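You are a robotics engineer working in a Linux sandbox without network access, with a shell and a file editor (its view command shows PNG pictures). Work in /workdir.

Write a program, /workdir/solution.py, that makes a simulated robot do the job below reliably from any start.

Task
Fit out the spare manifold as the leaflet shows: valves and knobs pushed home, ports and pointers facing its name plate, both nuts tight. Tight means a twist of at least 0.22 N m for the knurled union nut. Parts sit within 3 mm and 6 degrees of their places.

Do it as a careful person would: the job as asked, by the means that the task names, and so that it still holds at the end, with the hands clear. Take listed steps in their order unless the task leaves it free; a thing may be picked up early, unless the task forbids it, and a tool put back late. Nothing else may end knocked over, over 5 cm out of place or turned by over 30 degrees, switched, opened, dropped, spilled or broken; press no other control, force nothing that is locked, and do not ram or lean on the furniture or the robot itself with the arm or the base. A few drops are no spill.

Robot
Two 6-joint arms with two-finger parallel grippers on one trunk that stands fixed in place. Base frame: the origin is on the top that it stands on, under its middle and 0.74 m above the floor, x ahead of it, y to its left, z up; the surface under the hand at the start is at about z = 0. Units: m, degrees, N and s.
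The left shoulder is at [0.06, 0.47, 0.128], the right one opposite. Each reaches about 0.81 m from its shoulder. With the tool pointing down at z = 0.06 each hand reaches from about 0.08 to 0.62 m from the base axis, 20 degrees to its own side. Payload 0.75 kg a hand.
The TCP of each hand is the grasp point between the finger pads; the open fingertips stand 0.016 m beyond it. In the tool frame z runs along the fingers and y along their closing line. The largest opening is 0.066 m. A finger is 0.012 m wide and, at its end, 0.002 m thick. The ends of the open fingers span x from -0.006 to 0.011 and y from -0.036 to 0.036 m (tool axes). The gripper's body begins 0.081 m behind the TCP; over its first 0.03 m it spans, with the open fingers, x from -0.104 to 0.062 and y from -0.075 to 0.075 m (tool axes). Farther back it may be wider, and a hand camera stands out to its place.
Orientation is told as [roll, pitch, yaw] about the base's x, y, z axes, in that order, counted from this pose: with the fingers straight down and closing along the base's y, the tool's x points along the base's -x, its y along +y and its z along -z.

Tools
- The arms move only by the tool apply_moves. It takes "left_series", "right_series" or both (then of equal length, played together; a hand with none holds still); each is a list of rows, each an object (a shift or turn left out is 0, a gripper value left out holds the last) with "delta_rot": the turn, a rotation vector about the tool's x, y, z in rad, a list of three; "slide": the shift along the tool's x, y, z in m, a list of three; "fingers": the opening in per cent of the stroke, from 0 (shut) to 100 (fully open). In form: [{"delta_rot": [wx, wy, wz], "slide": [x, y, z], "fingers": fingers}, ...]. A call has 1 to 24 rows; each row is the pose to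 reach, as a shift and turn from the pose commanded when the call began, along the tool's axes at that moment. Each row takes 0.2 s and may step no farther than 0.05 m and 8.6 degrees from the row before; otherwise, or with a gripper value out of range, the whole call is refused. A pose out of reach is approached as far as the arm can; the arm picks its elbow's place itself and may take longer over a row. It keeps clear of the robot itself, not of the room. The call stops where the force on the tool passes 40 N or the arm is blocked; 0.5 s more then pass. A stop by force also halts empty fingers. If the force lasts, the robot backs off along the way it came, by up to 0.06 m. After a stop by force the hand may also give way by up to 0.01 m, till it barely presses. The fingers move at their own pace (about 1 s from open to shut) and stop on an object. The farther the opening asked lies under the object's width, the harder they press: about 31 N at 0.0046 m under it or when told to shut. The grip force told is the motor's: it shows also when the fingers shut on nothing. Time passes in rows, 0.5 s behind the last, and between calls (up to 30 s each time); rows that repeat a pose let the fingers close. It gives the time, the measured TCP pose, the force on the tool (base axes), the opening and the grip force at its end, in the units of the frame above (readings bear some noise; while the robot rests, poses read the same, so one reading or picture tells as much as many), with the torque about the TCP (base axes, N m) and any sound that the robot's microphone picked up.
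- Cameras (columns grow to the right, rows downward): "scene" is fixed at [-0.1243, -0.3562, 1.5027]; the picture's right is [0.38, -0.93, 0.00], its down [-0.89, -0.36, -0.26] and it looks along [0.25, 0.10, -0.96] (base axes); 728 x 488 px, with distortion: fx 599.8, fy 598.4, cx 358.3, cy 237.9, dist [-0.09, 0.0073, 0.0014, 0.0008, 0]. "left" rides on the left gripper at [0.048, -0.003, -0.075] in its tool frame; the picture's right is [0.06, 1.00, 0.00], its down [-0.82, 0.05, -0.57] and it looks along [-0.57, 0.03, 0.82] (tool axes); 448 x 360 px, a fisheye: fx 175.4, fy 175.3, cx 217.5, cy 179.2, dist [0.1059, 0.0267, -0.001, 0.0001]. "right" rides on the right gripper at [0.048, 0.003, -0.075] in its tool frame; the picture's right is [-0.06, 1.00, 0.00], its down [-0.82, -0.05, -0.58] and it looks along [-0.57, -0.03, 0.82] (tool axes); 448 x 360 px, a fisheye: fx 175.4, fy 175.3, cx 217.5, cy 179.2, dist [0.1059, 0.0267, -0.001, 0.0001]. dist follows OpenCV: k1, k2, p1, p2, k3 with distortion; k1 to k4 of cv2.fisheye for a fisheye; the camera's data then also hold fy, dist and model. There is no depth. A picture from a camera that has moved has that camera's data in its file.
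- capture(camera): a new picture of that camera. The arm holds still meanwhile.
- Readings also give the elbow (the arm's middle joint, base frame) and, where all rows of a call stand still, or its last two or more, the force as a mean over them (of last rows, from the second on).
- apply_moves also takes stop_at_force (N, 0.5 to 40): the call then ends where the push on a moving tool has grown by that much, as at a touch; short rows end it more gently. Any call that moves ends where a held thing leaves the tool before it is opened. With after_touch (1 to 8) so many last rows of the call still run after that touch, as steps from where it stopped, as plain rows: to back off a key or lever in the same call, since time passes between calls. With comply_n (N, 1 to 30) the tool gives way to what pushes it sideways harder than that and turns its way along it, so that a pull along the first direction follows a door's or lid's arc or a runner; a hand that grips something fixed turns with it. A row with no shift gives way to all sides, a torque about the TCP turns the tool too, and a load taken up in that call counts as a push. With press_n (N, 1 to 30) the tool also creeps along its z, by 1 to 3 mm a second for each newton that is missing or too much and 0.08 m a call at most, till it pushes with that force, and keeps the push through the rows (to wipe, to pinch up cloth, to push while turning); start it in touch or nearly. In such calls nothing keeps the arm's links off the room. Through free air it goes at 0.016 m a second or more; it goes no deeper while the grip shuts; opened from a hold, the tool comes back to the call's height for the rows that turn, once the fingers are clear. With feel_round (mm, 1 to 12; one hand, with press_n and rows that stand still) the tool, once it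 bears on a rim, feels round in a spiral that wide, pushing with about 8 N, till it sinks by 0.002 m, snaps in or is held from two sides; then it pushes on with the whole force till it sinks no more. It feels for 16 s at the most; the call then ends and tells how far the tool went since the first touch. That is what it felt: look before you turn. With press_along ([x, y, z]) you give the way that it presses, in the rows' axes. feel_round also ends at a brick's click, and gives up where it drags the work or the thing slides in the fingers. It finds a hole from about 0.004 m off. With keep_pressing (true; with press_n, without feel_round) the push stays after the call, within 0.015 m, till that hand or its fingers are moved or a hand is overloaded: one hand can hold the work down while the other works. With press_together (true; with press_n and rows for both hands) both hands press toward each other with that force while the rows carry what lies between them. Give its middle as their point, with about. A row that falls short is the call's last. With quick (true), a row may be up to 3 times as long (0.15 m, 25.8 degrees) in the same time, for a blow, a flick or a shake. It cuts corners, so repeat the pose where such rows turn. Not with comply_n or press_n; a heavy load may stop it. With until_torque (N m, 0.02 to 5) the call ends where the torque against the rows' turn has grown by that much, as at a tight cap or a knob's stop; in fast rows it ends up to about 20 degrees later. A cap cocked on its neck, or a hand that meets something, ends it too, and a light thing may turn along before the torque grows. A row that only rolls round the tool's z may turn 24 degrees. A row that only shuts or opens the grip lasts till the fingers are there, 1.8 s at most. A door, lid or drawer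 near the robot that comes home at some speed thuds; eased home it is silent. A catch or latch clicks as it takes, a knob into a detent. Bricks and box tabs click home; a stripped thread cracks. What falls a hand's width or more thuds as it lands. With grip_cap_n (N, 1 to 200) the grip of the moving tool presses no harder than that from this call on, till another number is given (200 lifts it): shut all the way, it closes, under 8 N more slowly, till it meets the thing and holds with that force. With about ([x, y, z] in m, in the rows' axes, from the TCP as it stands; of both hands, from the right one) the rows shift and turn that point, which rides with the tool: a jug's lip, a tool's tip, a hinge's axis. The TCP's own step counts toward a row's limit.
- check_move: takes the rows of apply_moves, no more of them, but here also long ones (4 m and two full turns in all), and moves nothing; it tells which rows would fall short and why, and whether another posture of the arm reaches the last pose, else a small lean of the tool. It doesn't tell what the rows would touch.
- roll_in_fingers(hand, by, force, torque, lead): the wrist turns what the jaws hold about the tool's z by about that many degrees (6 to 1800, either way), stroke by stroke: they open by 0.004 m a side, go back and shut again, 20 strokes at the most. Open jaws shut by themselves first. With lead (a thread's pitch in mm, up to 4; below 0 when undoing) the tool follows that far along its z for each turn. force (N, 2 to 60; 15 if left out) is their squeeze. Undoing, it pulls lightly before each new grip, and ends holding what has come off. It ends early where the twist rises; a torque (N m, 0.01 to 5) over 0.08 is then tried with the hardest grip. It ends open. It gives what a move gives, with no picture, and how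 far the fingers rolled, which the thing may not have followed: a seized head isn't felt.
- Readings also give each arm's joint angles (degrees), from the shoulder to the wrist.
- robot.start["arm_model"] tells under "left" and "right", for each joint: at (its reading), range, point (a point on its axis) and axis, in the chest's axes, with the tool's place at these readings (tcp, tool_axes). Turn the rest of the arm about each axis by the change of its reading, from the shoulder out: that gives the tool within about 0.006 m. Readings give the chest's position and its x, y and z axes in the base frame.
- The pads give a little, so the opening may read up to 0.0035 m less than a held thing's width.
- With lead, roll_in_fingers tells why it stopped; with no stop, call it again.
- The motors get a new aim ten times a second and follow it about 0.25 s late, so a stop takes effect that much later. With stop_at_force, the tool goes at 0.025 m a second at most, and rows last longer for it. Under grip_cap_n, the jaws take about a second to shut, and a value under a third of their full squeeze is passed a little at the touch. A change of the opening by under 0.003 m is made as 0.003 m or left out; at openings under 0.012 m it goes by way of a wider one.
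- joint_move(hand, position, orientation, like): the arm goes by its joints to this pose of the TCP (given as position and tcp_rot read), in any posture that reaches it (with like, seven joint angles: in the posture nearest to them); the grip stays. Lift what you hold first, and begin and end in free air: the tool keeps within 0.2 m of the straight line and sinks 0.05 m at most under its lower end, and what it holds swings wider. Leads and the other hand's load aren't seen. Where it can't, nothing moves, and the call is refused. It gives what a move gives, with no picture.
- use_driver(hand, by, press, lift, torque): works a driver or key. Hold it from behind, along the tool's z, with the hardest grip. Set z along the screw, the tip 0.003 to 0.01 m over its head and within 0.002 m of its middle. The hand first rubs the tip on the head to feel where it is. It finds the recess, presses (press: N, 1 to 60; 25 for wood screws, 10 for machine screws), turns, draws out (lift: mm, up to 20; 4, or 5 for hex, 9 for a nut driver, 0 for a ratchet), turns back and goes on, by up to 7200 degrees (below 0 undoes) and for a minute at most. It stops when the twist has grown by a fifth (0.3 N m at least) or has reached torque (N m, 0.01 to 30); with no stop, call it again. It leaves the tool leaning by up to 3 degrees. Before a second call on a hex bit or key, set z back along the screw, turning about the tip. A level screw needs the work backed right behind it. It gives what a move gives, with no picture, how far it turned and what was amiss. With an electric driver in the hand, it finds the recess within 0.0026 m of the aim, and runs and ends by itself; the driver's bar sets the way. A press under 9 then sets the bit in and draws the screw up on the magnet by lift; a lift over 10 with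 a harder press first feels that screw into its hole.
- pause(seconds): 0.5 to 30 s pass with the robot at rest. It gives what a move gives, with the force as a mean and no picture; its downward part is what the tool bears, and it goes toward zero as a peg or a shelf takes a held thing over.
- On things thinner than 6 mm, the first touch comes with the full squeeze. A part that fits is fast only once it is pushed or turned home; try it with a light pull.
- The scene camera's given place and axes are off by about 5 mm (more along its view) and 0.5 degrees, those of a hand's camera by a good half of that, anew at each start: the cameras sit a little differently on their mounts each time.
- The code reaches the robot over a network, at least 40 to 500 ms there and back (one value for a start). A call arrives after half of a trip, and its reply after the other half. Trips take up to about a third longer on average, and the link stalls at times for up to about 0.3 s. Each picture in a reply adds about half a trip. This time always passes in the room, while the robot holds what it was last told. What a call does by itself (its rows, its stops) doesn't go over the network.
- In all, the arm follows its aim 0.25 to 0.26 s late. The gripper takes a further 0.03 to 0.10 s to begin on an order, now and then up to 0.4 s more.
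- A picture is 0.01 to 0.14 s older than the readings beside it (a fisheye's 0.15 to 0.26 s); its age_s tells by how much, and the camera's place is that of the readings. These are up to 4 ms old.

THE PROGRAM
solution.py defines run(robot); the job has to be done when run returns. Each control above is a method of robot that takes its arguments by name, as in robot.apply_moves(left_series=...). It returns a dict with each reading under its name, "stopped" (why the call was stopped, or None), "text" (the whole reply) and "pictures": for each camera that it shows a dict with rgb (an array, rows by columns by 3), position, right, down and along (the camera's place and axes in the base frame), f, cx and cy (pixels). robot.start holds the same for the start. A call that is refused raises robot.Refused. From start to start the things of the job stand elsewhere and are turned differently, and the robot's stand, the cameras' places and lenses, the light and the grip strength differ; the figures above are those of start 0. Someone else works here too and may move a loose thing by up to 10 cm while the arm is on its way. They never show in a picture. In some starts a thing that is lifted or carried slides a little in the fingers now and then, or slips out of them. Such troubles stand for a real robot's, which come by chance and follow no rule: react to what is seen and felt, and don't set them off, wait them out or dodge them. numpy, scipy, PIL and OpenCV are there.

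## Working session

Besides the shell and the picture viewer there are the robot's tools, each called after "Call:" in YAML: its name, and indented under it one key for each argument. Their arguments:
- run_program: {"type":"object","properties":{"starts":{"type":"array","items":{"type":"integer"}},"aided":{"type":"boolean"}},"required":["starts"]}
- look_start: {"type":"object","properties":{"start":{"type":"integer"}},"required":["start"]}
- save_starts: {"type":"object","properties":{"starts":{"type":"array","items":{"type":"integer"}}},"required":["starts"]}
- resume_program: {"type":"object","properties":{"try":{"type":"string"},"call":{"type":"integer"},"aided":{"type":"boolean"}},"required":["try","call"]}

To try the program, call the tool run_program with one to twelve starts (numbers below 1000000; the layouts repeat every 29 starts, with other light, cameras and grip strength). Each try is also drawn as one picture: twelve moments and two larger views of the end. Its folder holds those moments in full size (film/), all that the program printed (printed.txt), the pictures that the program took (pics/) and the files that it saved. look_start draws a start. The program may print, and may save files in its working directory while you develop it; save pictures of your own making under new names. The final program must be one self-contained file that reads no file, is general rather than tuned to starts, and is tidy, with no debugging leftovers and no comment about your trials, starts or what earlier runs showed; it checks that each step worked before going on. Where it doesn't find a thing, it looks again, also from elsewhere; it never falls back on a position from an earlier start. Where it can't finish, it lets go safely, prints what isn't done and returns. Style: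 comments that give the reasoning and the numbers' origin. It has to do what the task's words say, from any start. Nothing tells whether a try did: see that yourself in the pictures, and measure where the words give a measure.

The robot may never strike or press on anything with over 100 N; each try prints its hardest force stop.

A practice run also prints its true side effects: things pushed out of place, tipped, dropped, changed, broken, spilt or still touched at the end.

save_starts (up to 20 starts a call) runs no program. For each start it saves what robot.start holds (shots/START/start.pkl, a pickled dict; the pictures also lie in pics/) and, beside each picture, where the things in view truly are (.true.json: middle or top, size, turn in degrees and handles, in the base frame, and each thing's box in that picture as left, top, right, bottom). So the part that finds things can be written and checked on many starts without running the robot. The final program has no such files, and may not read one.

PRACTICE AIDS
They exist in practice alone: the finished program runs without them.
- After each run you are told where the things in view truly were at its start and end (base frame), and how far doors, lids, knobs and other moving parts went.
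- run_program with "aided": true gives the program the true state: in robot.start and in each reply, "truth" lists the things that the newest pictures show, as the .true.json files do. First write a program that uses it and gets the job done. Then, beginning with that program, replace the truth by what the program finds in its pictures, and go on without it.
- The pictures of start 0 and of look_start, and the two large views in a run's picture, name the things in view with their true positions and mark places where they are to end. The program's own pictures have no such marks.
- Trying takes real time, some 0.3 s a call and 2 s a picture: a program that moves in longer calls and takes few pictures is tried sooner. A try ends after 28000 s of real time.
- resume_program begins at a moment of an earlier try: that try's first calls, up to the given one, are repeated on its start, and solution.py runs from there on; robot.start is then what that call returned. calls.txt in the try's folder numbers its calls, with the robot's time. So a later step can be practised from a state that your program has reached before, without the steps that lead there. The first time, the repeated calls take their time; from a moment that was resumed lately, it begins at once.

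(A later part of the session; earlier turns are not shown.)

```bash
cd /workdir; cat src/i_plan.py src/j_hand.py
```

```text
# ---------------------------------------------------------------------------------------------
# Planning: which hand takes a part, by which grasp, and where it sets it down.
# ---------------------------------------------------------------------------------------------

BACK, LIFT = 0.055, 0.05                       # the hand comes and goes along its z; a part is lifted straight up
NARROW, WIDE = 8 * MM, 16 * MM                 # how much wider than the part the fingers open
# The round bands by which a part can be held, in mm: place along its axis (or another), width, how
# far the fingertips reach past that axis; and a cost for those that hold it less well.
BANDS = {'ring': [(0, 26, 3.5, 0), (0, 26, 2.5, 0.8)], 'nut': [(15, 40, 8, 0), (17, 40, 4, 1), (10, 40, 4, 1)],
         'plug': [(25, 13.9, 8, 0), (25, 13.9, 4.5, 0.6), (33, 13.9, 4.5, 1.2)],
         'nipple': [(25, 13.4, 8, 0), (25, 13.4, 4.5, 0.6), (32, 13, 4.5, 1.2)],
         'valve': [(14, 30, 8, 0), (7, 30, 7, 0.6), (14, 30, 3.5, 1), (70, 30, 7, 0.8), (44, 28, 7, 1.5, SIDE_PORT)],
         'knob': [(7, 28.8, 5.5, 0), (7, 28.8, 3.5, 1), (-12, 9.5, 4.5, 1.5)]}
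GRASP = np.dtype([('pose', float, (4, 4)), ('band', float, (4, 4)), ('width', float), ('cost', float)])
TURNS = np.arange(-165, 181, 15) * DEG


def grasp_table(poses, width, band=np.eye(4), cost=0.0):
    """Grasps as records: the tool's and the band's poses in the part's axes, the band's width, and the cost."""
    table = np.zeros(len(poses), GRASP)
    table['pose'], table['band'], table['width'], table['cost'] = poses, band, width, cost
    return table


@functools.cache
def grasps_of(kind):
    """The fingers close across a band, from any side and at any lean to its axis, wherever they clear the part itself."""
    side, lean = (a.ravel() for a in np.meshgrid(TURNS, TURNS))
    part, tables = [Thing(kind, SHAPES[kind], np.eye(4))], []
    for height, width, reach, cost, *axis in BANDS[kind]:
        band = (axis[0] if axis else np.eye(4)) @ shift(z=height * MM)
        poses = band @ yaw(side) @ pitch(np.pi + lean) @ shift(-PAD_X * MM, 0, (reach - TIP_Z) * MM)
        # A lean above 0 puts the camera on the side of the part's foot, where it sees less of the seat.
        table = grasp_table(poses, width * MM, band, cost + 0.3 * ramp(abs(lean), 0, np.pi / 2) * (1 + (lean > 0)))
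        for wider, back, least in ((0, 0, -0.3), (NARROW, 0, 2), (NARROW, 12, 2), (NARROW, 24, 2)):
            hand = np.vstack([fingers_at(width * MM + wider), BODY])
            table = table[gaps(placed(table['pose'] @ shift(z=-back * MM), hand), part, bench=False).min(1) > least * MM]
        tables.append(table)
    return np.concatenate(tables)


def hold_costs(arm, poses, grasps, things, lift=LIFT):
    """What it costs to hold a part at each of the poses (rows) by each of the grasps (columns); inf where it can't be."""
    tools = (poses[:, None] @ grasps['pose']).reshape(-1, 4, 4)
    widths = np.tile(grasps['width'], len(poses)) + NARROW
    cost = np.full(len(tools), np.inf)
    downward = np.flatnonzero(tools[:, 2, 2] < 0.05)
    for some in np.array_split(downward, len(downward) // 400 + 1):
        q = arm.solve(tools[some])
        some, q = some[joint_margin(q) > 0], q[joint_margin(q) > 0]
        some = some[arm.room_at(q, widths[some], things) > 0.3 * MM]
        # The way in along the tool's z, and the way up.
        way = np.concatenate([tools[some, None] @ shift(z=-BACK * np.array([0.07, 0.25, 0.6, 1])),
                              shift(z=lift * np.array([0.4, 1])) @ tools[some, None]], 1)
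        q = arm.solve(way)
        spare = arm.room_at(q, widths[some, None], things).min(1)
        smooth = np.ptp(q, axis=1).max(1) < 40 * DEG
        total = strain(q).max(1) + 4 * ramp(spare, 9 * MM, 0) ** 2 + 0.6 * ramp(tools[some, 2, 2], -1, 0)
        total += 3 * ramp(arm.leeway(q[:, 0]), 15 * MM, 0)
        cost[some] = np.where(smooth & (spare > 0.3 * MM), total, np.inf)
    return cost.reshape(len(poses), len(grasps))


def holds_of(room, part, things):
    """Each arm with the best grasps by which it can take the part, the taking added to their cost."""
    holds = []
    for arm in room.arms:
        grasps = grasps_of(part.kind).copy()
        grasps['cost'] += hold_costs(arm, part.pose[None], grasps, things)[0]
        for R in part.failed:
            alike = np.trace(R.T @ part.pose[:3, :3] @ grasps['pose'][:, :3, :3], axis1=1, axis2=2)
            grasps['cost'] += 2 * ramp(alike, 2, 2.9)                # from 60 down to 18 degrees apart
        grasps = grasps[np.argsort(grasps['cost'])[:150]]
        holds.append((arm, grasps[np.isfinite(grasps['cost'])]))
    return holds


def taking_cost(holds, rank=0):
    """The cost of the best grasp, or of the one that has so many better ones."""
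    return np.sort(np.concatenate([np.full(rank + 1, np.inf), *(grasps['cost'] for _, grasps in holds)]))[rank]


class Goals:
    """Poses at which a part is to be let go, each with a cost. On a seat, it first touches
    higher up by entry, and has gone in far enough when it is no higher than by play."""

    def __init__(self, poses, costs, entry=0.0, play=np.inf):
        self.poses, self.costs, self.entry, self.play = poses, costs, entry, play

    def rate(self, arm, grasps, things, higher=0.0):
        return hold_costs(arm, shift(z=higher) @ self.poses, grasps, things, self.entry + 0.018) + self.costs[:, None] + grasps['cost']


class Plan:
    def __init__(self, cost=np.inf, arm=None, grasp=None, goals=None):
        self.cost, self.arm, self.grasp, self.goals = cost, arm, grasp, goals


def cheapest(plans):
    return min(plans, key=lambda plan: plan.cost, default=Plan())


def direct_plan(room, holds, goals, things):
    """The best way to one of the goals; holds lists the arms, each with the grasps that it could have."""
    plans = []
    for arm, grasps in holds:
        costs = goals.rate(arm, grasps, things).min(0, initial=np.inf)
        if len(costs):
            plans.append(Plan(costs.min() + 0.3 * (arm is not room.working), arm, grasps[costs.argmin()], goals))
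    return cheapest(plans)


def free_places(room, kind, things, count=300):
    """Random places on the bare bench where such a part could be put down; half of them lie where both hands reach."""
    ways = [(rest @ yaw(roll * is_round(kind)), cost) for rest, cost in RESTS[kind] if np.isfinite(cost) for roll in TURNS]
    # As a last resort, a part that has slid is lowered from straight above, as far as it or the fingers allow.
    ways += [(shift(z=gap) @ grounded(arm.load.at(pitch(np.pi) @ arm.load.pose)), 30 + 300 * gap)
             for arm in room.arms if arm.load for gap in (0, 6 * MM, 16 * MM)] * len(TURNS)
    poses, costs = (np.array(column) for column in zip(*(ways[i] for i in room.random.integers(len(ways), size=4 * count))))
    # The bench ends 0.3 m in front of the manifold.
    x, y, turned = room.random.uniform((-0.2, -0.42, -np.pi), (0.2, 0.42, np.pi), (4 * count, 3)).T
    y[::2] = y[::2] / 3 + room.arms[0].base[1, 3]
    poses = shift(x, y) @ yaw(turned) @ poses
    outline = placed(poses, SHAPES[kind].skin[::3, :3]) * (1, 1, 0)
    spare = np.minimum(*(gaps(outline + z * EZ, things, bench=False).min(1) for z in (3 * MM, 30 * MM)))
    free = np.flatnonzero(spare > 10 * MM)[:count]
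    return Goals(poses[free], costs[free] + ramp(spare[free], 20 * MM, 10 * MM))


def staging_plan(room, kind, holds, goals, things):
    """The best way to put a part down so that it can be taken on to the goals, by either hand and a new grasp."""
    places = free_places(room, kind, things)
    there = np.min([places.rate(arm, grasps, things).min(1, initial=np.inf) for arm, grasps in holds], 0)
    shoulder = min((arm.shoulder[:3, 3] for arm in room.arms), key=lambda at: norm(at - goals.poses[0, :3, 3]))
    too_far = 20 * np.maximum(norm(places.poses[:, :3, 3] - shoulder) - 0.52, 0)
    best = np.argsort(there + too_far)[:min(np.isfinite(there).sum(), 40)]
    onward = [15 + too_far[best]]                # where no grasp leads on, it has at least come nearer
    for arm in room.arms:
        take = hold_costs(arm, places.poses[best], grasps_of(kind), things)
        used = np.flatnonzero(np.isfinite(take).any(0))
        onward.append((take[:, used] + goals.rate(arm, grasps_of(kind)[used], things).min(0)).min(1, initial=np.inf))
    # Each further grasp is one more chance of a slip.
    return direct_plan(room, holds, Goals(places.poses[best], places.costs[best] + np.min(onward, 0) + 2), things)


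def plan_for(room, kind, holds, goals, things):
    plan = direct_plan(room, holds, goals, things)
    return plan if plan.cost < 6 else cheapest([plan, staging_plan(room, kind, holds, goals, things)])
# ---------------------------------------------------------------------------------------------
# Handling a part: taking it, seeing how it sits in the fingers, and setting it down.
# ---------------------------------------------------------------------------------------------

HOVER = 14 * MM                                # a carried part stops this far above its first touch
# Where a part catches on a rim, it is tried again so far off (mm): along the line of sight, on which its place is least sure, and across.
OFFSETS = [(0, 0), (0, 0), (1.5, 0), (-1.5, 0), (0, 1.5), (0, -1.5), (3, 0), (-3, 0)]


def lose(room, part):
    """The part isn't where it was thought to be: look for it round there."""
    room.parts.remove(part)
    search_near(room, part.middle)
    raise Trouble(f'a {part.kind} was not where it had been seen')


def review(room, view, part):
    """Someone may have moved a part: see that those round this one are still there."""
    for other in room.parts[:]:
        if other is not part and other.middle[2] < 0.06 and norm(other.middle - part.middle) < 0.15:
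            others = room.things(other)
            if visible(view, other, others) > 0.9 and sureness(refit([view], other, others, 3, 5)) < 0.45:
                lose(room, other)


def inspect(room, part, unlike=()):
    """Look at a loose part closely, from two sides if it shows poorly or has given trouble, and take over how it really lies."""
    view = room.look_at(part.middle, 0.17, unlike=unlike, slant=25 * DEG)
    if view is None:
        return []
    views, others = [view, *unlike], room.things(part)
    seen = recognise(views, [], others, part)
    if (sureness(seen) < 1 or part.troubles) and not unlike:
        return inspect(room, part, views)
    if sureness(seen) < 0.7:
        lose(room, part)
    part.pose = bedded(seen, view.eye, others)
    review(room, view, part)
    return views


def opening_for(arm, tool, width, things):
    """The widest opening round a part of that width that leaves the fingers as much room as a narrow one."""
    openings = width + np.linspace(WIDE, NARROW, 5)
    q = arm.solve(tool @ shift(z=-np.array([0.004, 0.015, 0.03])))
    spare = np.array([arm.room_at(q, opening, things).min() for opening in openings])
    return openings[np.argmax(spare >= min(spare[-1], 5 * MM) - 0.2 * MM)]


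def close_in(arm, tool, back):
    """From so far back along its z, bring the tool to that pose; where something is in the way, back out."""
    arm.settle(tool @ shift(z=-back), 2.5 * MM, 2)
    arm.settle(tool, 1.5 * MM, 3, pace=8 * MM)
    if arm.miss(tool) > 3.5 * MM:
        arm.adrift = True
        arm.line(tool @ shift(z=-BACK))
        raise Trouble('the fingers met something')


def let_go(arm, opening):
    arm.grip(opening)
    arm.line(arm.tool @ shift(z=-BACK), pace=12 * MM, rest=1)


def holds_well(arm, kind, grasp):
    """The pads give by up to 3.5 mm, so a part that reads narrower has tipped between them.
    As much again is allowed for a valve's rubber and a knob's bevel."""
    return -(3.5 if is_round(kind) else 7) * MM < arm.width - grasp['width'] < 4 * MM


def take(room, arm, part, grasp, views):
    """Grip the part and lift it. The last look, along the fingers, leaves little of the arm's errors between hand and part."""
    others = room.things(part)
    opening = opening_for(arm, part.pose @ grasp['pose'], grasp['width'], others)
    room.travel(arm, arm.solve(part.pose @ grasp['pose'] @ shift(z=-BACK)), opening, rest=1)
    view = room.look(arm)
    # A sight from above tells height and tilt poorly, so those are mostly kept.
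    seen = refit([view], refit([view, *views], part, others, (2, 2, 0.7), (2, 2, 5)), others, (1.5, 1.5, 0.4), (1, 1, 2))
    if sureness(seen) < 0.6:
        lose(room, part)
    part.pose, tool = seen.pose, seen.pose @ grasp['pose']
    if arm.room_at(arm.solve(tool), opening, others) < 0.5 * MM:      # keep the fingertips off what it lies on
        tool = tool @ shift(z=-1.5 * MM)
    part.failed.append(tool[:3, :3])           # till it has worked
    close_in(arm, tool, 0.032)
    arm.grip(0)
    if not holds_well(arm, part.kind, grasp):
        let_go(arm, max(opening, arm.width + NARROW))
        raise Trouble(f'the fingers did not close on the {part.kind} as planned')
    room.parts.remove(part)
    arm.load, arm.grasp, arm.sight, part.failed = part, grasp, None, []
    part.pose = inv(arm.tool) @ part.pose
    arm.line(shift(z=LIFT) @ arm.tool, pace=10 * MM, rest=1)
    measure_load(room, arm)


def check_load(room, arm):
    if not holds_well(arm, arm.load.kind, arm.grasp):
        arm.grip(0)                            # empty fingers may still be on their way
    if arm.width < 2 * MM:
        room.fallen, arm.load = arm.load.at(arm.tool @ arm.load.pose), None
        raise Trouble(f'a {room.fallen.kind} slipped out of the fingers')


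def present_grasp(arm):
    return grasp_table(inv(arm.load.pose)[None], arm.grasp['width'], arm.grasp['band'])


def has_slid(old, new, part, elsewhere):
    """Whether the part's edges in the old view have left their pixels in the new one, as they would with the part elsewhere.
    The camera rides with the hand, so this holds whatever the light and the background do."""
    edges = Edges(old, part)
    before, strength = edges.search(1.5, count=1)
    edges.view = new
    after, still = edges.search(2.5)
    telling = strength[:, 0] * (abs(edges.jacobian @ step_between(part.pose, elsewhere.pose)) > 1.2)
    return telling @ (still * (abs(after - before) < 0.5)).max(1) < 0.3 * telling.sum()     # 0.6 stay on a part at rest


def measure_load(room, arm):
    """See how the part sits in the fingers."""
    check_load(room, arm)
    view, load, things = room.look(arm), arm.load, room.things()
    # The pads centre the band and set the axis square to the closing line; it may slide and pivot between them.
    band = load.pose @ arm.grasp['band']
    middle, axis = band[:3, 3] * (1, 0, 1), unit(band[:3, 2] * (1, 0, 1))
    pads = arm.tool @ pose(np.c_[np.cross(EY, axis), EY, axis], middle)
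    guess = load.at(arm.tool @ pose(swing(band[:3, 2], axis) @ band[:3, :3], middle) @ inv(arm.grasp['band']))
    between_pads = inv(guess.pose) @ pads
    if load.kind == 'valve':                   # the grip flattens its rubber by up to 5 mm; the pads give by 0.9 mm
        share = min((arm.width + 0.9 * MM) / arm.grasp['width'], 1)
        guess.shape = Squashed(load.shape, between_pads[:3, 3], between_pads[:3, 1], share)
    # Only a knob's pointer shows its roll; a valve's port is mostly behind a finger.
    roll = 2 if load.kind == 'knob' else 0.2

    def fitted(start, mm, degrees):
        stiffness = known_to((mm, 0.3, mm), (1.5, degrees, roll * degrees), inv(between_pads))
        return rated([view], fit([view], start, stiffness, (10, 6, 3, 2), things, guess.pose), things)

    near = fitted(guess, 2, 3)
    slid = [fitted(start, 6, 15) for start in sweep([view], guess, pads, spread_of((5, 0.3, 5), (1, 15, 8 * roll)), things)[:3]]
    # A fit counts by the edge points that bear it out, less 2 % for each mm of slide that it stands for.
    seen = max([near, *slid], key=lambda part: part.quality * part.count
               / (1 + 0.05 * (part is not near) + 0.02 * norm(part.skin - guess.skin).mean() / MM))
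    # The first sight, against the bare bench, is the best; it is kept till the part has slid.
    if arm.sight:
        arm.sight.pose = view.pose
    if sureness(seen) > 0.8 and (arm.sight is None or has_slid(arm.sight, view, guess, seen)):
        load.pose, arm.sight = inv(arm.tool) @ seen.pose, view


def hover(room, arm, goals):
    """Bring the held part over the best of the goals and see it there; gives that goal.
    If it sits so deep in the fingers that they would touch first, it may be let go 3 mm higher."""
    things, chosen = room.things(), None
    for _ in range(4):
        exact, higher = (goals.rate(arm, present_grasp(arm), things, up)[:, 0] for up in (0, 3 * MM))
        costs = np.minimum(exact, higher + 4)
        if np.isinf(costs.min(initial=np.inf)):
            break
        if chosen is not None and np.isfinite(costs[chosen]):
            return goals.poses[chosen]
        chosen = costs.argmin()
        room.travel(arm, arm.solve(shift(z=goals.entry + HOVER) @ goals.poses[chosen] @ inv(arm.load.pose)), rest=1)
        measure_load(room, arm)
    raise Trouble(f'the {arm.load.kind} sits in the fingers so that it cannot be set down there')


def sink(arm, tool, entry):
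    """Lower the tool towards that pose in short steps; gives how far above it the tool ends. It presses
    with about 0.7 N for each mm that it is held up, and some 8 N take a part over a chamfer."""
    for height in np.append(np.arange(entry - 5 * MM, 2 * MM, -7 * MM), -0.5 * MM):
        if arm.line(shift(z=height) @ tool, pace=4 * MM) or arm.tool[2, 3] - tool[2, 3] > height + 8 * MM:
            break
    # The bores of valves and knobs narrow at a ledge, 6 mm short of where the part rests. It is felt past that.
    for spiral in (3, 4):
        if not is_round(arm.load.kind) and 3 * MM < arm.tool[2, 3] - tool[2, 3] < entry - 3 * MM:
            arm.send([arm.aim] * 3, press_n=6, feel_round=spiral, press_along=(-arm.tool[2, :3]).tolist())
    return arm.tool[2, 3] - tool[2, 3]


def put(room, arm, goals):
    """Set the held part down at the best of the goals and let go; on the bench any touch will do."""
    part = arm.load
    for along, across in OFFSETS:
        goal = hover(room, arm, goals)
        if goals.entry:
            arm.settle(shift(z=goals.entry + 5 * MM) @ goal @ inv(part.pose), 1.2 * MM, 3, rest=1)
            measure_load(room, arm)
            if not holds_well(arm, part.kind, arm.grasp):
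                raise Trouble(f'the {part.kind} has tipped between the fingers')
        sight = yaw(heading((goal - arm.tool @ arm.mount)[:3, 3]))
        tool = shift(*apply(sight, (along * MM, across * MM, 0))) @ goal @ inv(part.pose)
        arm.settle(shift(z=goals.entry + 4 * MM) @ tool, 1.5 * MM, 2)
        if (short := sink(arm, tool, goals.entry)) < goals.play:
            break
        arm.line(shift(z=goals.entry + HOVER) @ tool, pace=8 * MM)
    else:
        raise Trouble(f'the {part.kind} did not go down into its place')
    check_load(room, arm)
    opening = opening_for(arm, tool, arm.grasp['width'], room.things())
    arm.load, part.pose = None, shift(z=short) @ goal
    room.parts.append(part)
    let_go(arm, opening)
```

```bash
cd /workdir; cat src/k_job.py src/l_run.py
```

```text
# ---------------------------------------------------------------------------------------------
# The job: the leaflet's steps, each checked before the next.
# ---------------------------------------------------------------------------------------------

# Heights of a part's origin over the bench in mm: at its first touch; where it has gone in far enough (a valve
# or knob may bind before it is down); where it is let go; where it then rests; and when it is fast.
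HEIGHTS = {'ring': (96, 97.8, 94.5, 92, 92), 'nipple': (98, 97.3, 94, 94, 94), 'plug': (98, 97.3, 94, 94, 94),
           'nut': (134, 90.3, 87, 87, 80.7), 'valve': (88.3, 78.5, 73.5, 74.1, 65.8), 'knob': (164.6, 156, 151.5, 152.2, 143.9)}
TOPS = {'valve': VALVE_LENGTH * MM, 'knob': HEAD_HEIGHT * MM}
ASKEW, ASIDE = 3.5 * DEG, 2 * MM               # the 6 degrees and 3 mm allowed, less what the pictures may be off by
SIDES = (0, 180, 15, -15, 165, -165)           # degrees; hands that close across a valve's port or a knob's pointer
PITCH, STROKE = 2 * MM, 300 * DEG              # the nuts' thread; how far the wrist turns in one grip
ELBOW_ROOM = Thing('room', Shape().bulk((-85, -230, 0), (85, 230, 50)), np.eye(4))     # no part is cleared away to here
TIGHT = 0.36                                   # N m: the 0.22 asked, and up to 0.14 that the wrist's friction adds to the reading


class Seat:
    """A place on the manifold, and how far the work there has got."""

    def __init__(self, kind, y, name, under=None):
        self.kind, self.y, self.name, self.under = kind, y * MM, name, under
        self.entry, self.enough, self.release, self.loose, self.home = np.array(HEIGHTS[kind]) * MM
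        self.part, self.pushed, self.done, self.tries = None, False, False, 0
        self.beside = np.zeros(2)              # how far off the seat's axis the part was last seen

    def pose_at(self, z, turned=0.0):
        """Ports and pointers face the name plate, at -x."""
        return shift(0, self.y, z) @ yaw(np.pi + turned)

    def turned(self):
        return 0.0 if is_round(self.kind) else wrap(heading(self.part.pose[:3, 0]) - np.pi)

    def leans(self):
        """A valve has some play on its spigot, which shows at its knob."""
        return self.kind == 'knob' and norm(self.beside) > ASIDE

    def goals(self, things):
        """The part may be set on at any turn from which it can be turned home past its neighbours."""
        poses, costs, free = self.pose_at(self.release, TURNS), np.zeros(len(TURNS)), slice(None)
        if not is_round(self.kind):
            beside = [thing for thing in things if thing.kind == self.kind and abs(thing.pose[1, 3] - self.y) > 0.02]
            touch = TURNS[gaps(placed(poses, SHAPES[self.kind].skin[:, :3]), beside).min(1) < 3 * MM]
            free = (TURNS > touch[touch < 0].max(initial=-9)) & (TURNS < touch[touch > 0].min(initial=9))
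            costs = 0.1 * abs(TURNS) + 0.5 * (TURNS != 0)
        return Goals(poses[free], costs[free], self.entry - self.release, self.enough - self.release)


def make_seats():
    """In the leaflet's order; left and right as seen from the name plate's side."""
    rings = [Seat('ring', PORT_Y, 'left centring ring'), Seat('ring', -PORT_Y, 'right centring ring')]
    ends = [Seat('nipple', PORT_Y, 'hose nipple', rings[0]), Seat('plug', -PORT_Y, 'blanking plug', rings[1])]
    nuts = [Seat('nut', PORT_Y, 'left union nut', ends[0]), Seat('nut', -PORT_Y, 'right union nut', ends[1])]
    valves = [Seat('valve', y, f'valve {n + 1}') for n, y in enumerate(SPIGOT_YS)]
    knobs = [Seat('knob', y, f'knob {n + 1}', valves[n]) for n, y in enumerate(SPIGOT_YS)]
    return rings + ends + nuts + valves + knobs


def examine(room, seat, height):
    """See from two sides that the seat's part stands on its axis, at that height or its last one; gives its true height."""
    part, others = seat.part, room.things(seat.part)
    guesses = [part.at(seat.pose_at(z, seat.turned())) for z in (height, part.pose[2, 3])]
    # A nipple or plug stands 4 mm lower if the ring under it is missing.
    lowest = seat.home - (2 if seat.loose == seat.home else 3) * MM
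    highest = seat.loose + 2.5 * MM if is_round(seat.kind) else seat.enough + 1.5 * MM
    farthest = (5 if seat.pushed else 2.5) * MM
    at_hand = norm(room.working.tool[:3, 3] - part.middle) < 0.15
    views = [room.look(room.working)] if at_hand else close_views(room, part.middle, 0.15, 1)
    for _ in range(2):
        view = room.look_at(part.middle, 0.15, unlike=views, slant=50 * DEG)
        views += [view] if view else []
        seen = max((refit(views, guess, others, (2, 2, 4), (3, 3, 10), (10, 6, 3, 2)) for guess in guesses), key=sureness)
        if sureness(seen) < 0.9:
            seen = max([seen, *shaken(views, seen, others)], key=lambda fitted: fitted.quality * (1 + 0.15 * (fitted is seen)))
        seat.beside, tilt = seen.pose[:2, 3] - (0, seat.y), angle_between(seen.pose[:3, 2], EZ)
        if norm(seat.beside) < farthest and tilt < 7 * DEG and lowest < seen.pose[2, 3] < highest and sureness(seen) > 0.6:
            part.pose = seat.pose_at(seen.pose[2, 3], heading(seen.pose[:3, 0]) - np.pi)
            return seen.pose[2, 3]
    if seat.pushed:                            # it has snapped on and can't have gone: the sight was poor
        part.pose, seat.beside = guesses[0].pose, np.zeros(2)
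        return height
    seat.part, seat.done = None, False
    if seat.under and (sureness(seen) < 0.6 or seen.pose[2, 3] < lowest):
        seat.under.done = False                # the part under it may have gone too, and is looked at again
    if sureness(seen) < 0.6:
        lose(room, part)
    part.pose, part.troubles = seen.pose, part.troubles + 1
    raise Trouble(f'the {seat.name} does not sit right')


def set_on(room, seat, part):
    """The part should now stand loosely on the seat; for a ring, nipple or plug that is all."""
    if seat.kind == 'nut':                     # what it is to clamp must still be there
        examine(room, seat.under, seat.under.home)
    seat.part = part
    examine(room, seat, seat.loose)
    seat.done = seat.loose == seat.home


def move(room, part, planner):
    """Look at a loose part, take it and set it down as the planner says; gives the goals that it went to."""
    views = inspect(room, part)
    part.troubles += 1                         # till it has worked
    things = room.things(part)
    plan = planner(holds_of(room, part, things), things)
    if np.isinf(plan.cost):
        raise Trouble(f'no hand can take the {part.kind} and set it down')
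    take(room, plan.arm, part, plan.grasp, views)
    put(room, plan.arm, plan.goals)
    part.troubles -= 1
    return plan.goals


def bring(room, seat, loose):
    """Take the handiest of the loose parts to the seat, or a stage nearer to it."""
    def cost(part):
        things = room.things(part)
        holds = holds_of(room, part, things)
        # Parts are taken from the seat's own side first, which leaves the others to the seats still to come.
        return min(direct_plan(room, holds, goals, things).cost, taking_cost(holds) + 8) - 3 * np.sign(seat.y) * part.middle[1] + part.troubles

    goals = seat.goals(room.things())
    part = min(loose, key=cost) if len(loose) > 1 else loose[0]
    if move(room, part, lambda holds, things: plan_for(room, seat.kind, holds, goals, things)) is goals:
        set_on(room, seat, part)


def from_above(room, seat, height, opening, turns, sides=SIDES, aside=0.0):
    """Bring a hand over the seat, on one of these sides of the part, so that it can follow the part through these turns.
    Gives the arm and the tool's pose with its fingertips at that height and its z on the seat's axis, or aside of it."""
    grasps = grasp_table(yaw(np.array(sides) * DEG) @ pitch(np.pi) @ shift(-aside, 0, -TIP_Z * MM), opening - NARROW)
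    poses, things = seat.pose_at(height, np.array(turns)), room.things(seat.part)
    costs = np.array([hold_costs(arm, poses, grasps, things).max(0) + 0.2 * (arm is not room.working) for arm in room.arms])
    if np.isinf(costs.min()):
        raise Trouble(f'no hand reaches the {seat.name} from above')
    which, side = np.unravel_index((costs + 0.02 * np.arange(len(sides))).argmin(), costs.shape)
    arm, tool = room.arms[which], poses[0] @ grasps['pose'][side]
    room.travel(arm, arm.solve(tool @ shift(z=-BACK)), opening, rest=1)
    room.look(arm)
    return arm, tool


def turn_home(room, seat, sides=SIDES):
    """Turn a valve or knob by its top till it faces the name plate."""
    height, opening = seat.part.pose[2, 3], BANDS[seat.kind][0][1] * MM + WIDE
    arm, tool = from_above(room, seat, height + TOPS[seat.kind] - 14 * MM, opening, np.linspace(seat.turned(), 0, 19), sides)
    close_in(arm, tool, 0.022)
    arm.grip(0)
    arm.line(arm.tool @ yaw(seat.turned()), rest=1, until_torque=0.3)
    let_go(arm, opening)
    seat.part.pose = seat.pose_at(height)
    examine(room, seat, height)


def set_upright(room, seat):
    """Fingers that close along the lean bring a knob back onto its axis; they must keep 45 degrees off its pointer."""
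    side = max((0, 45, -45), key=lambda side: abs(np.sin(heading(seat.beside) - side * DEG)))
    turn_home(room, seat, (side, side + 180))


def push_home(room, seat):
    """Push with the fingertips, since a grip slides at about the force that is needed. On a valve they stand on either side of its bore."""
    top = seat.part.pose[2, 3] + TOPS[seat.kind]
    arm, tool = from_above(room, seat, top, 0.02 if seat.kind == 'valve' else 0.0, [0.0], aside=PAD_X * MM)
    arm.settle(tool @ shift(z=-5 * MM), 1.2 * MM, 3)
    arm.line(tool)
    for force in (12, 18, 23, 27):
        stopped = arm.send([arm.aim] * 9, press_n=force)
        snapped = 'snap' in str(room.link.readings.get('heard'))
        if stopped or snapped:
            break
    # The command has crept up to 45 mm below the tool, by an amount that isn't told.
    arm.send([arm.aim @ shift(z=-back) for back in np.arange(1, 7) * 0.016])
    seat.pushed = snapped
    seat.pushed = examine(room, seat, seat.home) < seat.home + (4 if snapped else 2) * MM
    if not seat.pushed:
        raise Trouble(f'the {seat.name} did not go home')


def run_down(arm, tool, turn):
    """One stroke of the wrist with the nut in the grip; tells whether it met a rising twist."""
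    for angle in np.linspace(0, STROKE, 5)[1:]:
        goal = tool @ yaw(angle) @ shift(z=PITCH * angle / (2 * np.pi))
        if arm.line(goal, turn=turn, until_torque=0.2) or arm.reading('ft_torque')[2] > 0.3:
            return True
    return False


def tighten(arm, tool):
    """A seated nut's twist rises by 0.04 N m a degree, so it is turned in small steps; gives the largest twist."""
    twists = []
    for angle in np.arange(3, 28, 3) * DEG:
        stopped = arm.line(tool @ yaw(angle), rest=1)
        twists.append(arm.reading('ft_torque')[2])
        if stopped or twists[-1] > TIGHT + 0.08:
            break
    return max(twists)


def screw_down(room, seat):
    """Turn the nut with the wrist, stroke by stroke, till it is tight."""
    opening = BANDS['nut'][0][1] * MM + 12 * MM
    arm, tool = from_above(room, seat, seat.loose + 5 * MM, opening, [0.0], TURNS / DEG)
    tool = tool @ yaw(-STROKE / 2 - arm.solve(tool)[5])
    if arm.room_at(arm.solve(tool @ yaw(np.linspace(0, STROKE, 21))), opening, room.things(seat.part)).min() < MM:
        raise Trouble(f'the hand has no room to turn the {seat.name}')
    room.travel(arm, arm.solve(tool @ shift(z=-BACK)), rest=1)
    room.look(arm)
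    close_in(arm, tool, 0.028)
    seated, twist = False, 0.0
    for stroke in range(9):
        arm.grip(0)
        if seated:
            seated, twist = False, tighten(arm, tool)
        else:
            # It seats after about three turns. The stop comes 0.25 s late, so from then on the wrist goes slowly.
            seated = run_down(arm, tool, (7.5 if stroke < 2 else 4) * DEG)
        if twist > TIGHT:
            break
        arm.grip(opening)
        arm.swing_to(arm.solve(tool))
        arm.settle(tool, 1.2 * MM, 3)
    let_go(arm, opening)
    height = examine(room, seat, seat.home)
    seat.done = twist > TIGHT and height < seat.home + 3 * MM
    if not seat.done:
        raise Trouble(f'the {seat.name} is not tight: {twist:.2f} N m')


def fasten(room, seat):
    """The next step for a part that stands at its seat."""
    if seat.loose == seat.home:
        set_on(room, seat, seat.part)
    elif seat.kind == 'nut':
        screw_down(room, seat)
    elif abs(seat.turned()) > ASKEW:
        turn_home(room, seat)
    elif not seat.pushed:
        push_home(room, seat)
    elif seat.leans():
        set_upright(room, seat)
    else:
        seat.done = True


def check_again(room, seats):
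    """The work on its neighbours may have turned or tilted a valve or knob; its seat is then open again."""
    for seat in seats:
        if seat.pushed:
            examine(room, seat, seat.home)
            seat.done = abs(seat.turned()) <= ASKEW and not seat.leans()


def put_aside(room, arm, seat):
    """After a trouble, put down what the hand still holds, so that it can be taken anew."""
    measure_load(room, arm)
    holds, things = [(arm, present_grasp(arm))], room.things()
    plan = staging_plan(room, arm.load.kind, holds, seat.goals(things), things)
    if np.isinf(plan.cost):
        raise Trouble(f'there is no place to put the {arm.load.kind} down')
    put(room, arm, plan.goals)


def find_fallen(room, seat):
    """A part that has slipped out lies near where that happened, unless it fell onto its seat."""
    part, room.fallen = room.fallen, None
    if part.kind == seat.kind and norm(part.pose[:2, 3] - (0, seat.y)) < 0.015:
        room.parts.append(part)
        set_on(room, seat, part)
    else:
        search_near(room, part.middle)


def in_the_way(room, loose, fitted):
    """A loose valve or knob that the hands could hardly take once the fitted ones stand on the manifold, or None.
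    It must then have eight good grasps, since a millimetre of doubt may rule out the best few."""
    for part in loose:
        near = norm(np.maximum(abs(part.middle[:2]) - (0, PORT_Y), 0)) < 0.13
        if near and not is_round(part.kind) and not part.looked_after:
            part.looked_after = True
            now, later = (taking_cost(holds_of(room, part, room.things(part) + more), 7) for more in ([], fitted))
            if later >= max(5, now + 1.5):
                return part
    return None


def covering(seat, loose):
    """A loose part of another kind that stands over the seat, or None; a nut has to come off first."""
    over = [part for part in loose if part.kind != seat.kind and norm(part.middle - (0, seat.y, seat.home + 0.01)) < 0.03]
    return max(over, key=lambda part: part.kind == 'nut', default=None)


def clear_away(room, part):
    move(room, part, lambda holds, things: direct_plan(room, holds, free_places(room, part.kind, things + [ELBOW_ROOM]), things))


def advance(room, seat, seats):
    """Do what the seat needs next, from what is known now."""
    loose = [part for part in room.parts if not any(part is s.part for s in seats)]
    fitted = [Thing(s.kind, SHAPES[s.kind], s.pose_at(s.home)) for s in seats]
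    room.searches *= bool(missing(room))
    if holding := [arm for arm in room.arms if arm.load]:
        put_aside(room, holding[0], seat)
    elif room.fallen:
        find_fallen(room, seat)
    elif missing(room) and room.searches < 3:
        search_again(room)
    elif part := covering(seat, loose):
        clear_away(room, part)
    elif seat.part:
        fasten(room, seat)
    elif part := in_the_way(room, loose, fitted):
        clear_away(room, part)
    elif mine := [part for part in loose if part.kind == seat.kind]:
        bring(room, seat, mine)


def attempt(room, name, step, *arguments):
    """Do a step and tell whether it worked; what went wrong is printed."""
    try:
        step(room, *arguments)
    except (Trouble, room.link.robot.Refused) as trouble:
        print(f'{name}: {trouble}')
        return False
    return True


def work(room, seats):
    """Always work at the first seat that is still open; each gets a limited number of tries."""
    while seat := next((s for s in seats if not s.done and s.tries < 16 and (s.under is None or s.under.done)), None):
        seat.tries += 1
        attempt(room, seat.name, advance, seat, seats)
def wind_up(room):
    """Put down whatever is still held, and take the hands clear."""
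    for arm in room.arms:
        if arm.load:
            put(room, arm, free_places(room, arm.load.kind, room.things()))
    if room.working:
        room.park(room.working)


def take_stock(room):
    views = survey(room)
    find_scenery(room, views)
    search(room, views)


def run(robot):
    room, seats = Room(robot), make_seats()
    if attempt(room, 'Survey', take_stock):
        work(room, seats)
        for _ in range(3):                     # turning a valve back drags its knob, so a mending is checked in its turn
            attempt(room, 'Last check', check_again, seats)
            if all(seat.done for seat in seats):
                break
            work(room, seats)
    any(attempt(room, 'Winding up', wind_up) for _ in range(3))
    left = [seat.name for seat in seats if not seat.done]
    print(f'Not done: {", ".join(left)}' if left else 'The manifold is fitted out.')
```

```bash
cd /workdir; cat dev/x_dbg.py; cat dev/d.sh dev/tr.sh dev/rp.py dev/t47.py; W=220 dev/d.sh 035_start160 425 500 | head -120
```

```text
import pickle, time, resource, os, builtins, traceback
np.set_printoptions(precision=1, suppress=True, linewidth=200)
_NAMES={'centring ring':'ring','hose nipple':'nipple','blanking plug':'plug','manifold y valve':'valve','cream stem knob':'knob','knurled union nut':'nut'}
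class _D: troubles=7; until=2300; n=0; t=0; f=None; truth=[]; y=None; room=None; depth=0; view=None; write=True; lines=[]
def _log(*a):
    s='%d %.0fs '%(_D.n,_D.t)+' '*_D.depth+' '.join(str(x) for x in a); _D.lines.append(s)
    if _D.f: _D.f.write(s+'\n'); _D.f.flush()
class Logged:
    def __init__(s, r):
        s.r = r; s.start = r.start; s.Refused = r.Refused; s.f = open('log.pkl', 'wb') if _D.write else None; s.dump(('start', {}, r.start))
    def dump(s,x):
        if s.f: pickle.dump(x, s.f); s.f.flush()
        r=x[2]; _D.t=r.get('t',_D.t); T=r.get('truth')
        if T:
            _D.truth=T if isinstance(T,list) else T.get('things',[])
            for t in _D.truth:
                if _D.y is None and t['name']=='new cartridge': _D.y=t['centre'][1]-.42
                if _D.y is None and t['name']=='red clamp bar': _D.y=t['centre'][1]-.57
        if r.get('stopped'): _log('STOPPED',r['stopped'])
        if r.get('heard'): _log('HEARD',r['heard'])
    def __getattr__(s, n):
        def f(**k):
            if len(_said)>=_D.troubles or _D.t>_D.until: raise SystemError('capped')
            r = getattr(s.r, n)(**k); _D.n += 1; s.dump((n, k, r)); return r
        return f
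def _true(p):
    c=[t for t in _D.truth if _NAMES.get(t['name'])==p.kind]
    if not c or _D.y is None: return ''
    t=min(c,key=lambda t:norm(np.array(t['centre'])-(.28,_D.y,0)-p.middle)); e=(p.middle-np.array(t['centre'])+(.28,_D.y,0))*1e3
    if p.kind in('valve','knob') and t.get('tilt',0)<20 and p.pose[2,2]>.9:
        h=(t['yaw']-90)*DEG; e[:2]-=p.shape.bounds[0][0]*1e3*(p.pose[:2,0]-(np.cos(h),np.sin(h)))
        return 'axerr%s tt%.0f dh%.0f'%(e,t.get('tilt',0),wrap(heading(p.pose[:3,0])-h)/DEG)
    return 'err%s tt%.0f ty%.0f'%(e,t.get('tilt',0),t.get('yaw',0))
def _p(p): return '%s%s tilt%.0f hd%.0f'%(p.kind,p.middle*1e3,angle_between(p.pose[:3,2],EZ)/DEG,heading(p.pose[:3,0])/DEG)+(' s%.2f(e%.2f)'%(sureness(p),p.share) if hasattr(p,'quality') and hasattr(p,'share') else '')+' '+_true(p)
def _shot(name,view,p):
    if not _D.write or not hasattr(view,'rgb'): return
    os.makedirs('v',exist_ok=True); u=view.project(p.skin); c=(u.min(0)+u.max(0))/2; h=max(30,np.ptp(u,axis=0).max()*.75); s=240/(2*h)
    M=np.array([[s,0,120-s*c[0]],[0,s,120-s*c[1]]]); im=cv2.warpAffine((255*(view.rgb[...,::-1]/255.)**.7).astype(np.uint8),M,(240,240),flags=cv2.INTER_CUBIC)
    for x in Edges(view,p,gap=3/s*2).uv: cv2.circle(im,tuple(int(v*16) for v in M@np.r_[x,1]),14,(0,255,0),-1,cv2.LINE_AA,4)
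    cv2.imwrite('v/%04d_%s.png'%(_D.n,name),im)
def _wrap(name,before=None,after=None,indent=0):
    f=globals()[name]
    def g(*a,**k):
        if before: before(*a,**k)
        _D.depth+=indent
        try: r=f(*a,**k)
        finally: _D.depth-=indent
        if after: after(r,*a,**k)
        return r
    globals()[name]=g
def _keep(r,views,part,*a,**k): _D.last=(views,r)
_wrap('rated',after=_keep)
def _rec(r,views,g,others,*a):
    if _D.t>_D.t0:
        _log('recognise',_p(r)); v=sharpest(views,r,others)
        if v: _shot('rec',v[0],r)
_D.t0=1e9
_wrap('recognise',after=_rec)
def _found(r,room,*a):
    _D.t0=_D.t; _log('search done; missing',missing(room),'cpu %.0f'%time.process_time())
    if not a[1:] and _D.t<200:
        for p in room.parts: _log('  ',_p(p))
_wrap('search',after=_found)
_wrap('lose',lambda room,p:_log('LOSE',_p(p)))
_wrap('bring',lambda room,seat,l:_log('== bring',seat.name),indent=1)
_wrap('fasten',lambda room,seat:_log('== fasten',seat.name,'turned %.1f'%(seat.turned()/DEG),seat.pushed),indent=1)
_wrap('put_aside',lambda *a:_log('== put aside'),indent=1)
_wrap('search_again',lambda *a:_log('== search again'),indent=1)
def _take(room,arm,part,g,views):
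    G=inv(g['band'])@g['pose']; _log('take',arm.name,_p(part),'band',g['band'][:3,3]*1e3,'lean %.0f cost %.1f'%(angle_between(-G[:3,2],EZ)/DEG,g['cost']),'toolz',(part.pose@g['pose'])[:3,2])
_wrap('take',_take,indent=1)
def _close(arm,tool,back):
    if back>.03: _log('last look',_p(_D.last[1])); _shot('take',_D.last[0][0],_D.last[1])
_wrap('close_in',_close,lambda r,arm,tool,back:_log('closed in',step_between(tool,arm.tool)/spread_of(1,1),'q',arm.q/DEG))
_ML=measure_load
def measure_load(room,arm):
    before=arm.load.pose; L=room.look; got=[]
    room.look=lambda a:got.append(L(a)) or got[-1]
    try: _ML(room,arm)
    finally: del room.look
    p=arm.load.at(arm.tool@arm.load.pose); p.shape=_D.last[1].shape; p=rated(got,fit(got,p,known_to(.01,.01),(2,),room.things()),room.things()); b=inv(arm.grasp['pose']); _shot('held',got[0],p)
    d=lambda A:np.r_[(arm.load.pose@arm.grasp['band']-A@arm.grasp['band'])[:3,3]*1e3,rotvec(arm.load.pose[:3,:3]@A[:3,:3].T)/DEG]
    _log('held w%.1f'%(arm.width*1e3),'vs plan',d(b),'vs last',d(before),_p(p))
_wrap('put',lambda room,arm,goals:_log('put',len(goals.poses)) if goals.entry else _log('STAGE'),indent=1)
_wrap('sink',lambda arm,tool,e:_log('sink from',(arm.tool-tool)[:3,3]*1e3,'q',arm.q/DEG),lambda r,arm,tool,e:_log('sunk',(arm.tool-tool)[:3,3]*1e3,'F',arm.reading('contact_force'),'w%.1f'%(arm.width*1e3)))
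_EX=examine
def examine(room,seat,height):
    try: z=_EX(room,seat,height)
    finally:
        V,p=_D.last
        _log('examine',seat.name,'z%.1f'%(p.pose[2,3]*1e3),'xy',(p.pose[:2,3]-(0,seat.y))*1e3,_p(p),len(V))
        for i,v in enumerate(V[:2]): _shot('exam%d'%i,v,p)
    return z
_wrap('from_above',after=lambda r,room,seat,*a,**k:_log('above',r[0].name,'q',r[0].q/DEG))
_wrap('run_down',after=lambda r,arm,tool,turn:_log('stroke',r,'Tz %.2f'%arm.reading('ft_torque')[2],step_between(tool,arm.tool)/spread_of(1,1),'w%.1f'%(arm.width*1e3)))
_wrap('tighten',after=lambda r,arm,tool:_log('tighten %.2f'%r,step_between(tool,arm.tool)/spread_of(1,1)))
_SEND=Arm.send
def _send(s,aims,width=None,**o):
    r=_SEND(s,aims,width,**o)
    if 'press_n' in o: _log('press',o['press_n'],s.tool[:3,3]*1e3,'F',s.reading('contact_force'),'w%.1f'%(s.width*1e3))
    return r
Arm.send=_send
_JT=Arm.jump_to
def _jt(s,T,**o):
    a=s.tool; t=_D.t; _JT(s,T,**o)
    if o: _log('anchor moved',(s.tool-a)[:3,3]*1e3,'in %.1f s'%(_D.t-t))
Arm.jump_to=_jt
_said=[]
def print(*a): _log('PRINT',*a); _said.append(' '.join(map(str,a)))
_run=run
def run(robot):
    if _D.write: _D.f=open('dbg.txt','w')
    try: _run(Logged(robot))
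    except Exception: _log(traceback.format_exc()); builtins.print(traceback.format_exc()[-300:])
    builtins.print('%d troubles; %s; t %.0f cpu %.0f s, %d MB' % (len(_said)-1,''.join(_said[-1:])[:150],_D.t,time.process_time(), resource.getrusage(resource.RUSAGE_SELF).ru_maxrss // 1024))
#!/bin/bash
# d.sh RUN first last [grep -v pattern]
awk -v a=$2 -v b=$3 '$1>=a && $1<=b' /workdir/runs/$1/dbg.txt | grep -v "${4:-recognise\|^[0-9]* [0-9]*s *put [0-9]\|put at\|sink from}" | sed -e 's/ tilt/ t/; s/  */ /g; s/\[ /[/g; s/ vs last \[[^]]*\]//; s/the commanded pose is now the measured one//; s/ [0-9]*s / /' | cut -c1-${W:-150}
#!/bin/bash
for r in /workdir/runs/$1_*; do echo ${r##*/}; grep -E "PRINT|STOPPED|put aside|search again|Error" $r/dbg.txt | grep -v "sank and\|torque grew\|fitted out" | cut -c1-170; done
"""rp(run): the run's own solution as a module, with a Replay robot"""
import sys,importlib.util; sys.path.insert(0,'/workdir/dev')
import lib
def rp(run):
    spec=importlib.util.spec_from_file_location('S','/workdir/runs/%s/solution.py'%run); S=importlib.util.module_from_spec(spec); spec.loader.exec_module(S)
    S._D.write=False; S._D.troubles=99; S._D.until=1e9
    return S,lib.Replay('/workdir/runs/'+run)
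def go(S,r):
    try: S._run(S.Logged(r))
    except lib.End as e: print('end',e)
from rp import *
import json,cv2,numpy as np,pickle
S,r=rp('034_start218')
class Stop(BaseException): pass
G={}
def insp(room,part,unlike=()):
    if part.kind=='nipple':
        G['room']=room; G['part']=part; G['before']=part.pose.copy()
        G['views']=I(room,part,unlike); raise Stop()
    return I(room,part,unlike)
I=S.inspect; S.inspect=insp
try: go(S,r)
except Stop: pass
room,part=G['room'],G['part']; arm=room.arms[0]; v=G['views'][0]
pic=r.L[r.i-1][2]['pictures']['left']; cam=S.View(pic).pose
tool=S.shift(*arm.shoulder_read)@S.forward(v.read); M=S.inv(tool)@cam
for t in room.fixed: print(t.kind,t.pose[:3,3]*1e3,S.heading(t.pose[:3,0])/S.DEG)
part.pose=G['before']; others=room.things(part)
for n in (162,164,166,168):
    p=json.load(open('/workdir/runs/033_start218/pics/%d_left.json'%n)); p['rgb']=cv2.imread('/workdir/runs/033_start218/pics/%d_left.png'%n)[...,::-1].copy()
    w=S.View(p); w.read=S.inverse(S.shift(*-arm.shoulder_read)@w.pose@S.inv(M)); arm.place_camera(w); w.clear=v.clear; w.arms=v.arms
    seen=S.recognise([w],[],others,part); part.pose=seen.pose
    H=S.holds_of(room,part,others); seat=S.make_seats()[2]; goals=seat.goals(others)
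    print(n,S._p(seen),'low %.1f'%(seen.skin[:,2].min()*1e3),[len(g) for a,g in H],S.direct_plan(room,H,goals,others).cost)
P=part.pose.copy()
for dz in (1,0,-1,-2,-3,-4):
    part.pose=S.shift(z=dz*1e-3)@P; H=S.holds_of(room,part,others); print(dz,[len(g) for a,g in H],S.direct_plan(room,H,goals,others).cost)
429 tighten 0.56 [0.1 -0.1 -0.6 -0. 0.1 13.1]
434 examine right union nut z80.6 xy [-0.1 -0.1] nut[0. -162.4 93.1] t1 hd-180 s1.31(e0.78) err[0. -0.4 1.1] tt0 ty-24 2
434 == bring valve 1
436 take right valve[135.4 -445. 15.3] t90 hd32 s1.44(e0.83) err[0.4 -2. 0.3] tt90 ty32 band [0. 0. 7.] lean 45 cost 1.2 toolz [-0.4 0.6 -0.7]
438 last look valve[135. -444.1 13.8] t90 hd32 s0.95(e0.55) err[-0. -1.1 -1.2] tt90 ty32
440 closed in [0.3 0.2 -0.6 -0.1 -0. -0. ] q [-13.1 28.6 102.3 28.7 85.4 -146. ]
443 held w24.7 vs plan [-0.4 -0.2 -0. 0.1 0. -0. ] valve[134.7 -445.6 62. ] t89 hd32 s0.02(e0.02) err[5.7 -9.6 30. ] tt126 ty-36
447 held w23.8 vs plan [-0.4 -0.2 -0. 0.1 0. -0. ] valve[-16.2 86.5 139.2] t1 hd-150 s0.04(e0.05) err[14.8 -26.5 11.2] tt36 ty-75
451 held w23.8 vs plan [-0.4 -0.2 -0. 0.1 0. -0. ] valve[-16.7 86.4 131.4] t0 hd-150 s0.03(e0.04) err[15.3 -26.6 10.4] tt36 ty-75
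455 press 6 [5.6 97.9 92.6] F [3.7 10.6 10.7] w23.8
456 STOPPED stopped in row 3 (right hand): it sank and bears again, or is held from two sides; 
456 press 6 [3.1 101.7 86.9] F [-2.3 -0.9 -2.4] w23.8
456 sunk [-1.6 13.5 2.3] F [-2.3 -0.9 -2.4] w23.8
458 anchor moved [-0. 0.1 0.1] in 0.9 s
467 LOSE valve[-16.3 86.6 114.8] t0 hd-150 s1.44(e0.83) err[120.7 -11.4 99.8] tt90 ty162
482 search done; missing ['valve'] cpu 95
482 examine valve 1 z14.6 xy [-167.2 -29.2] valve[-137.3 98.1 13.9] t90 hd-18 s1.19(e0.75) err[-0.3 0.1 -1.1] tt90 ty162 2
482 PRINT valve 1: a valve was not where it had been seen
482 == search again
```

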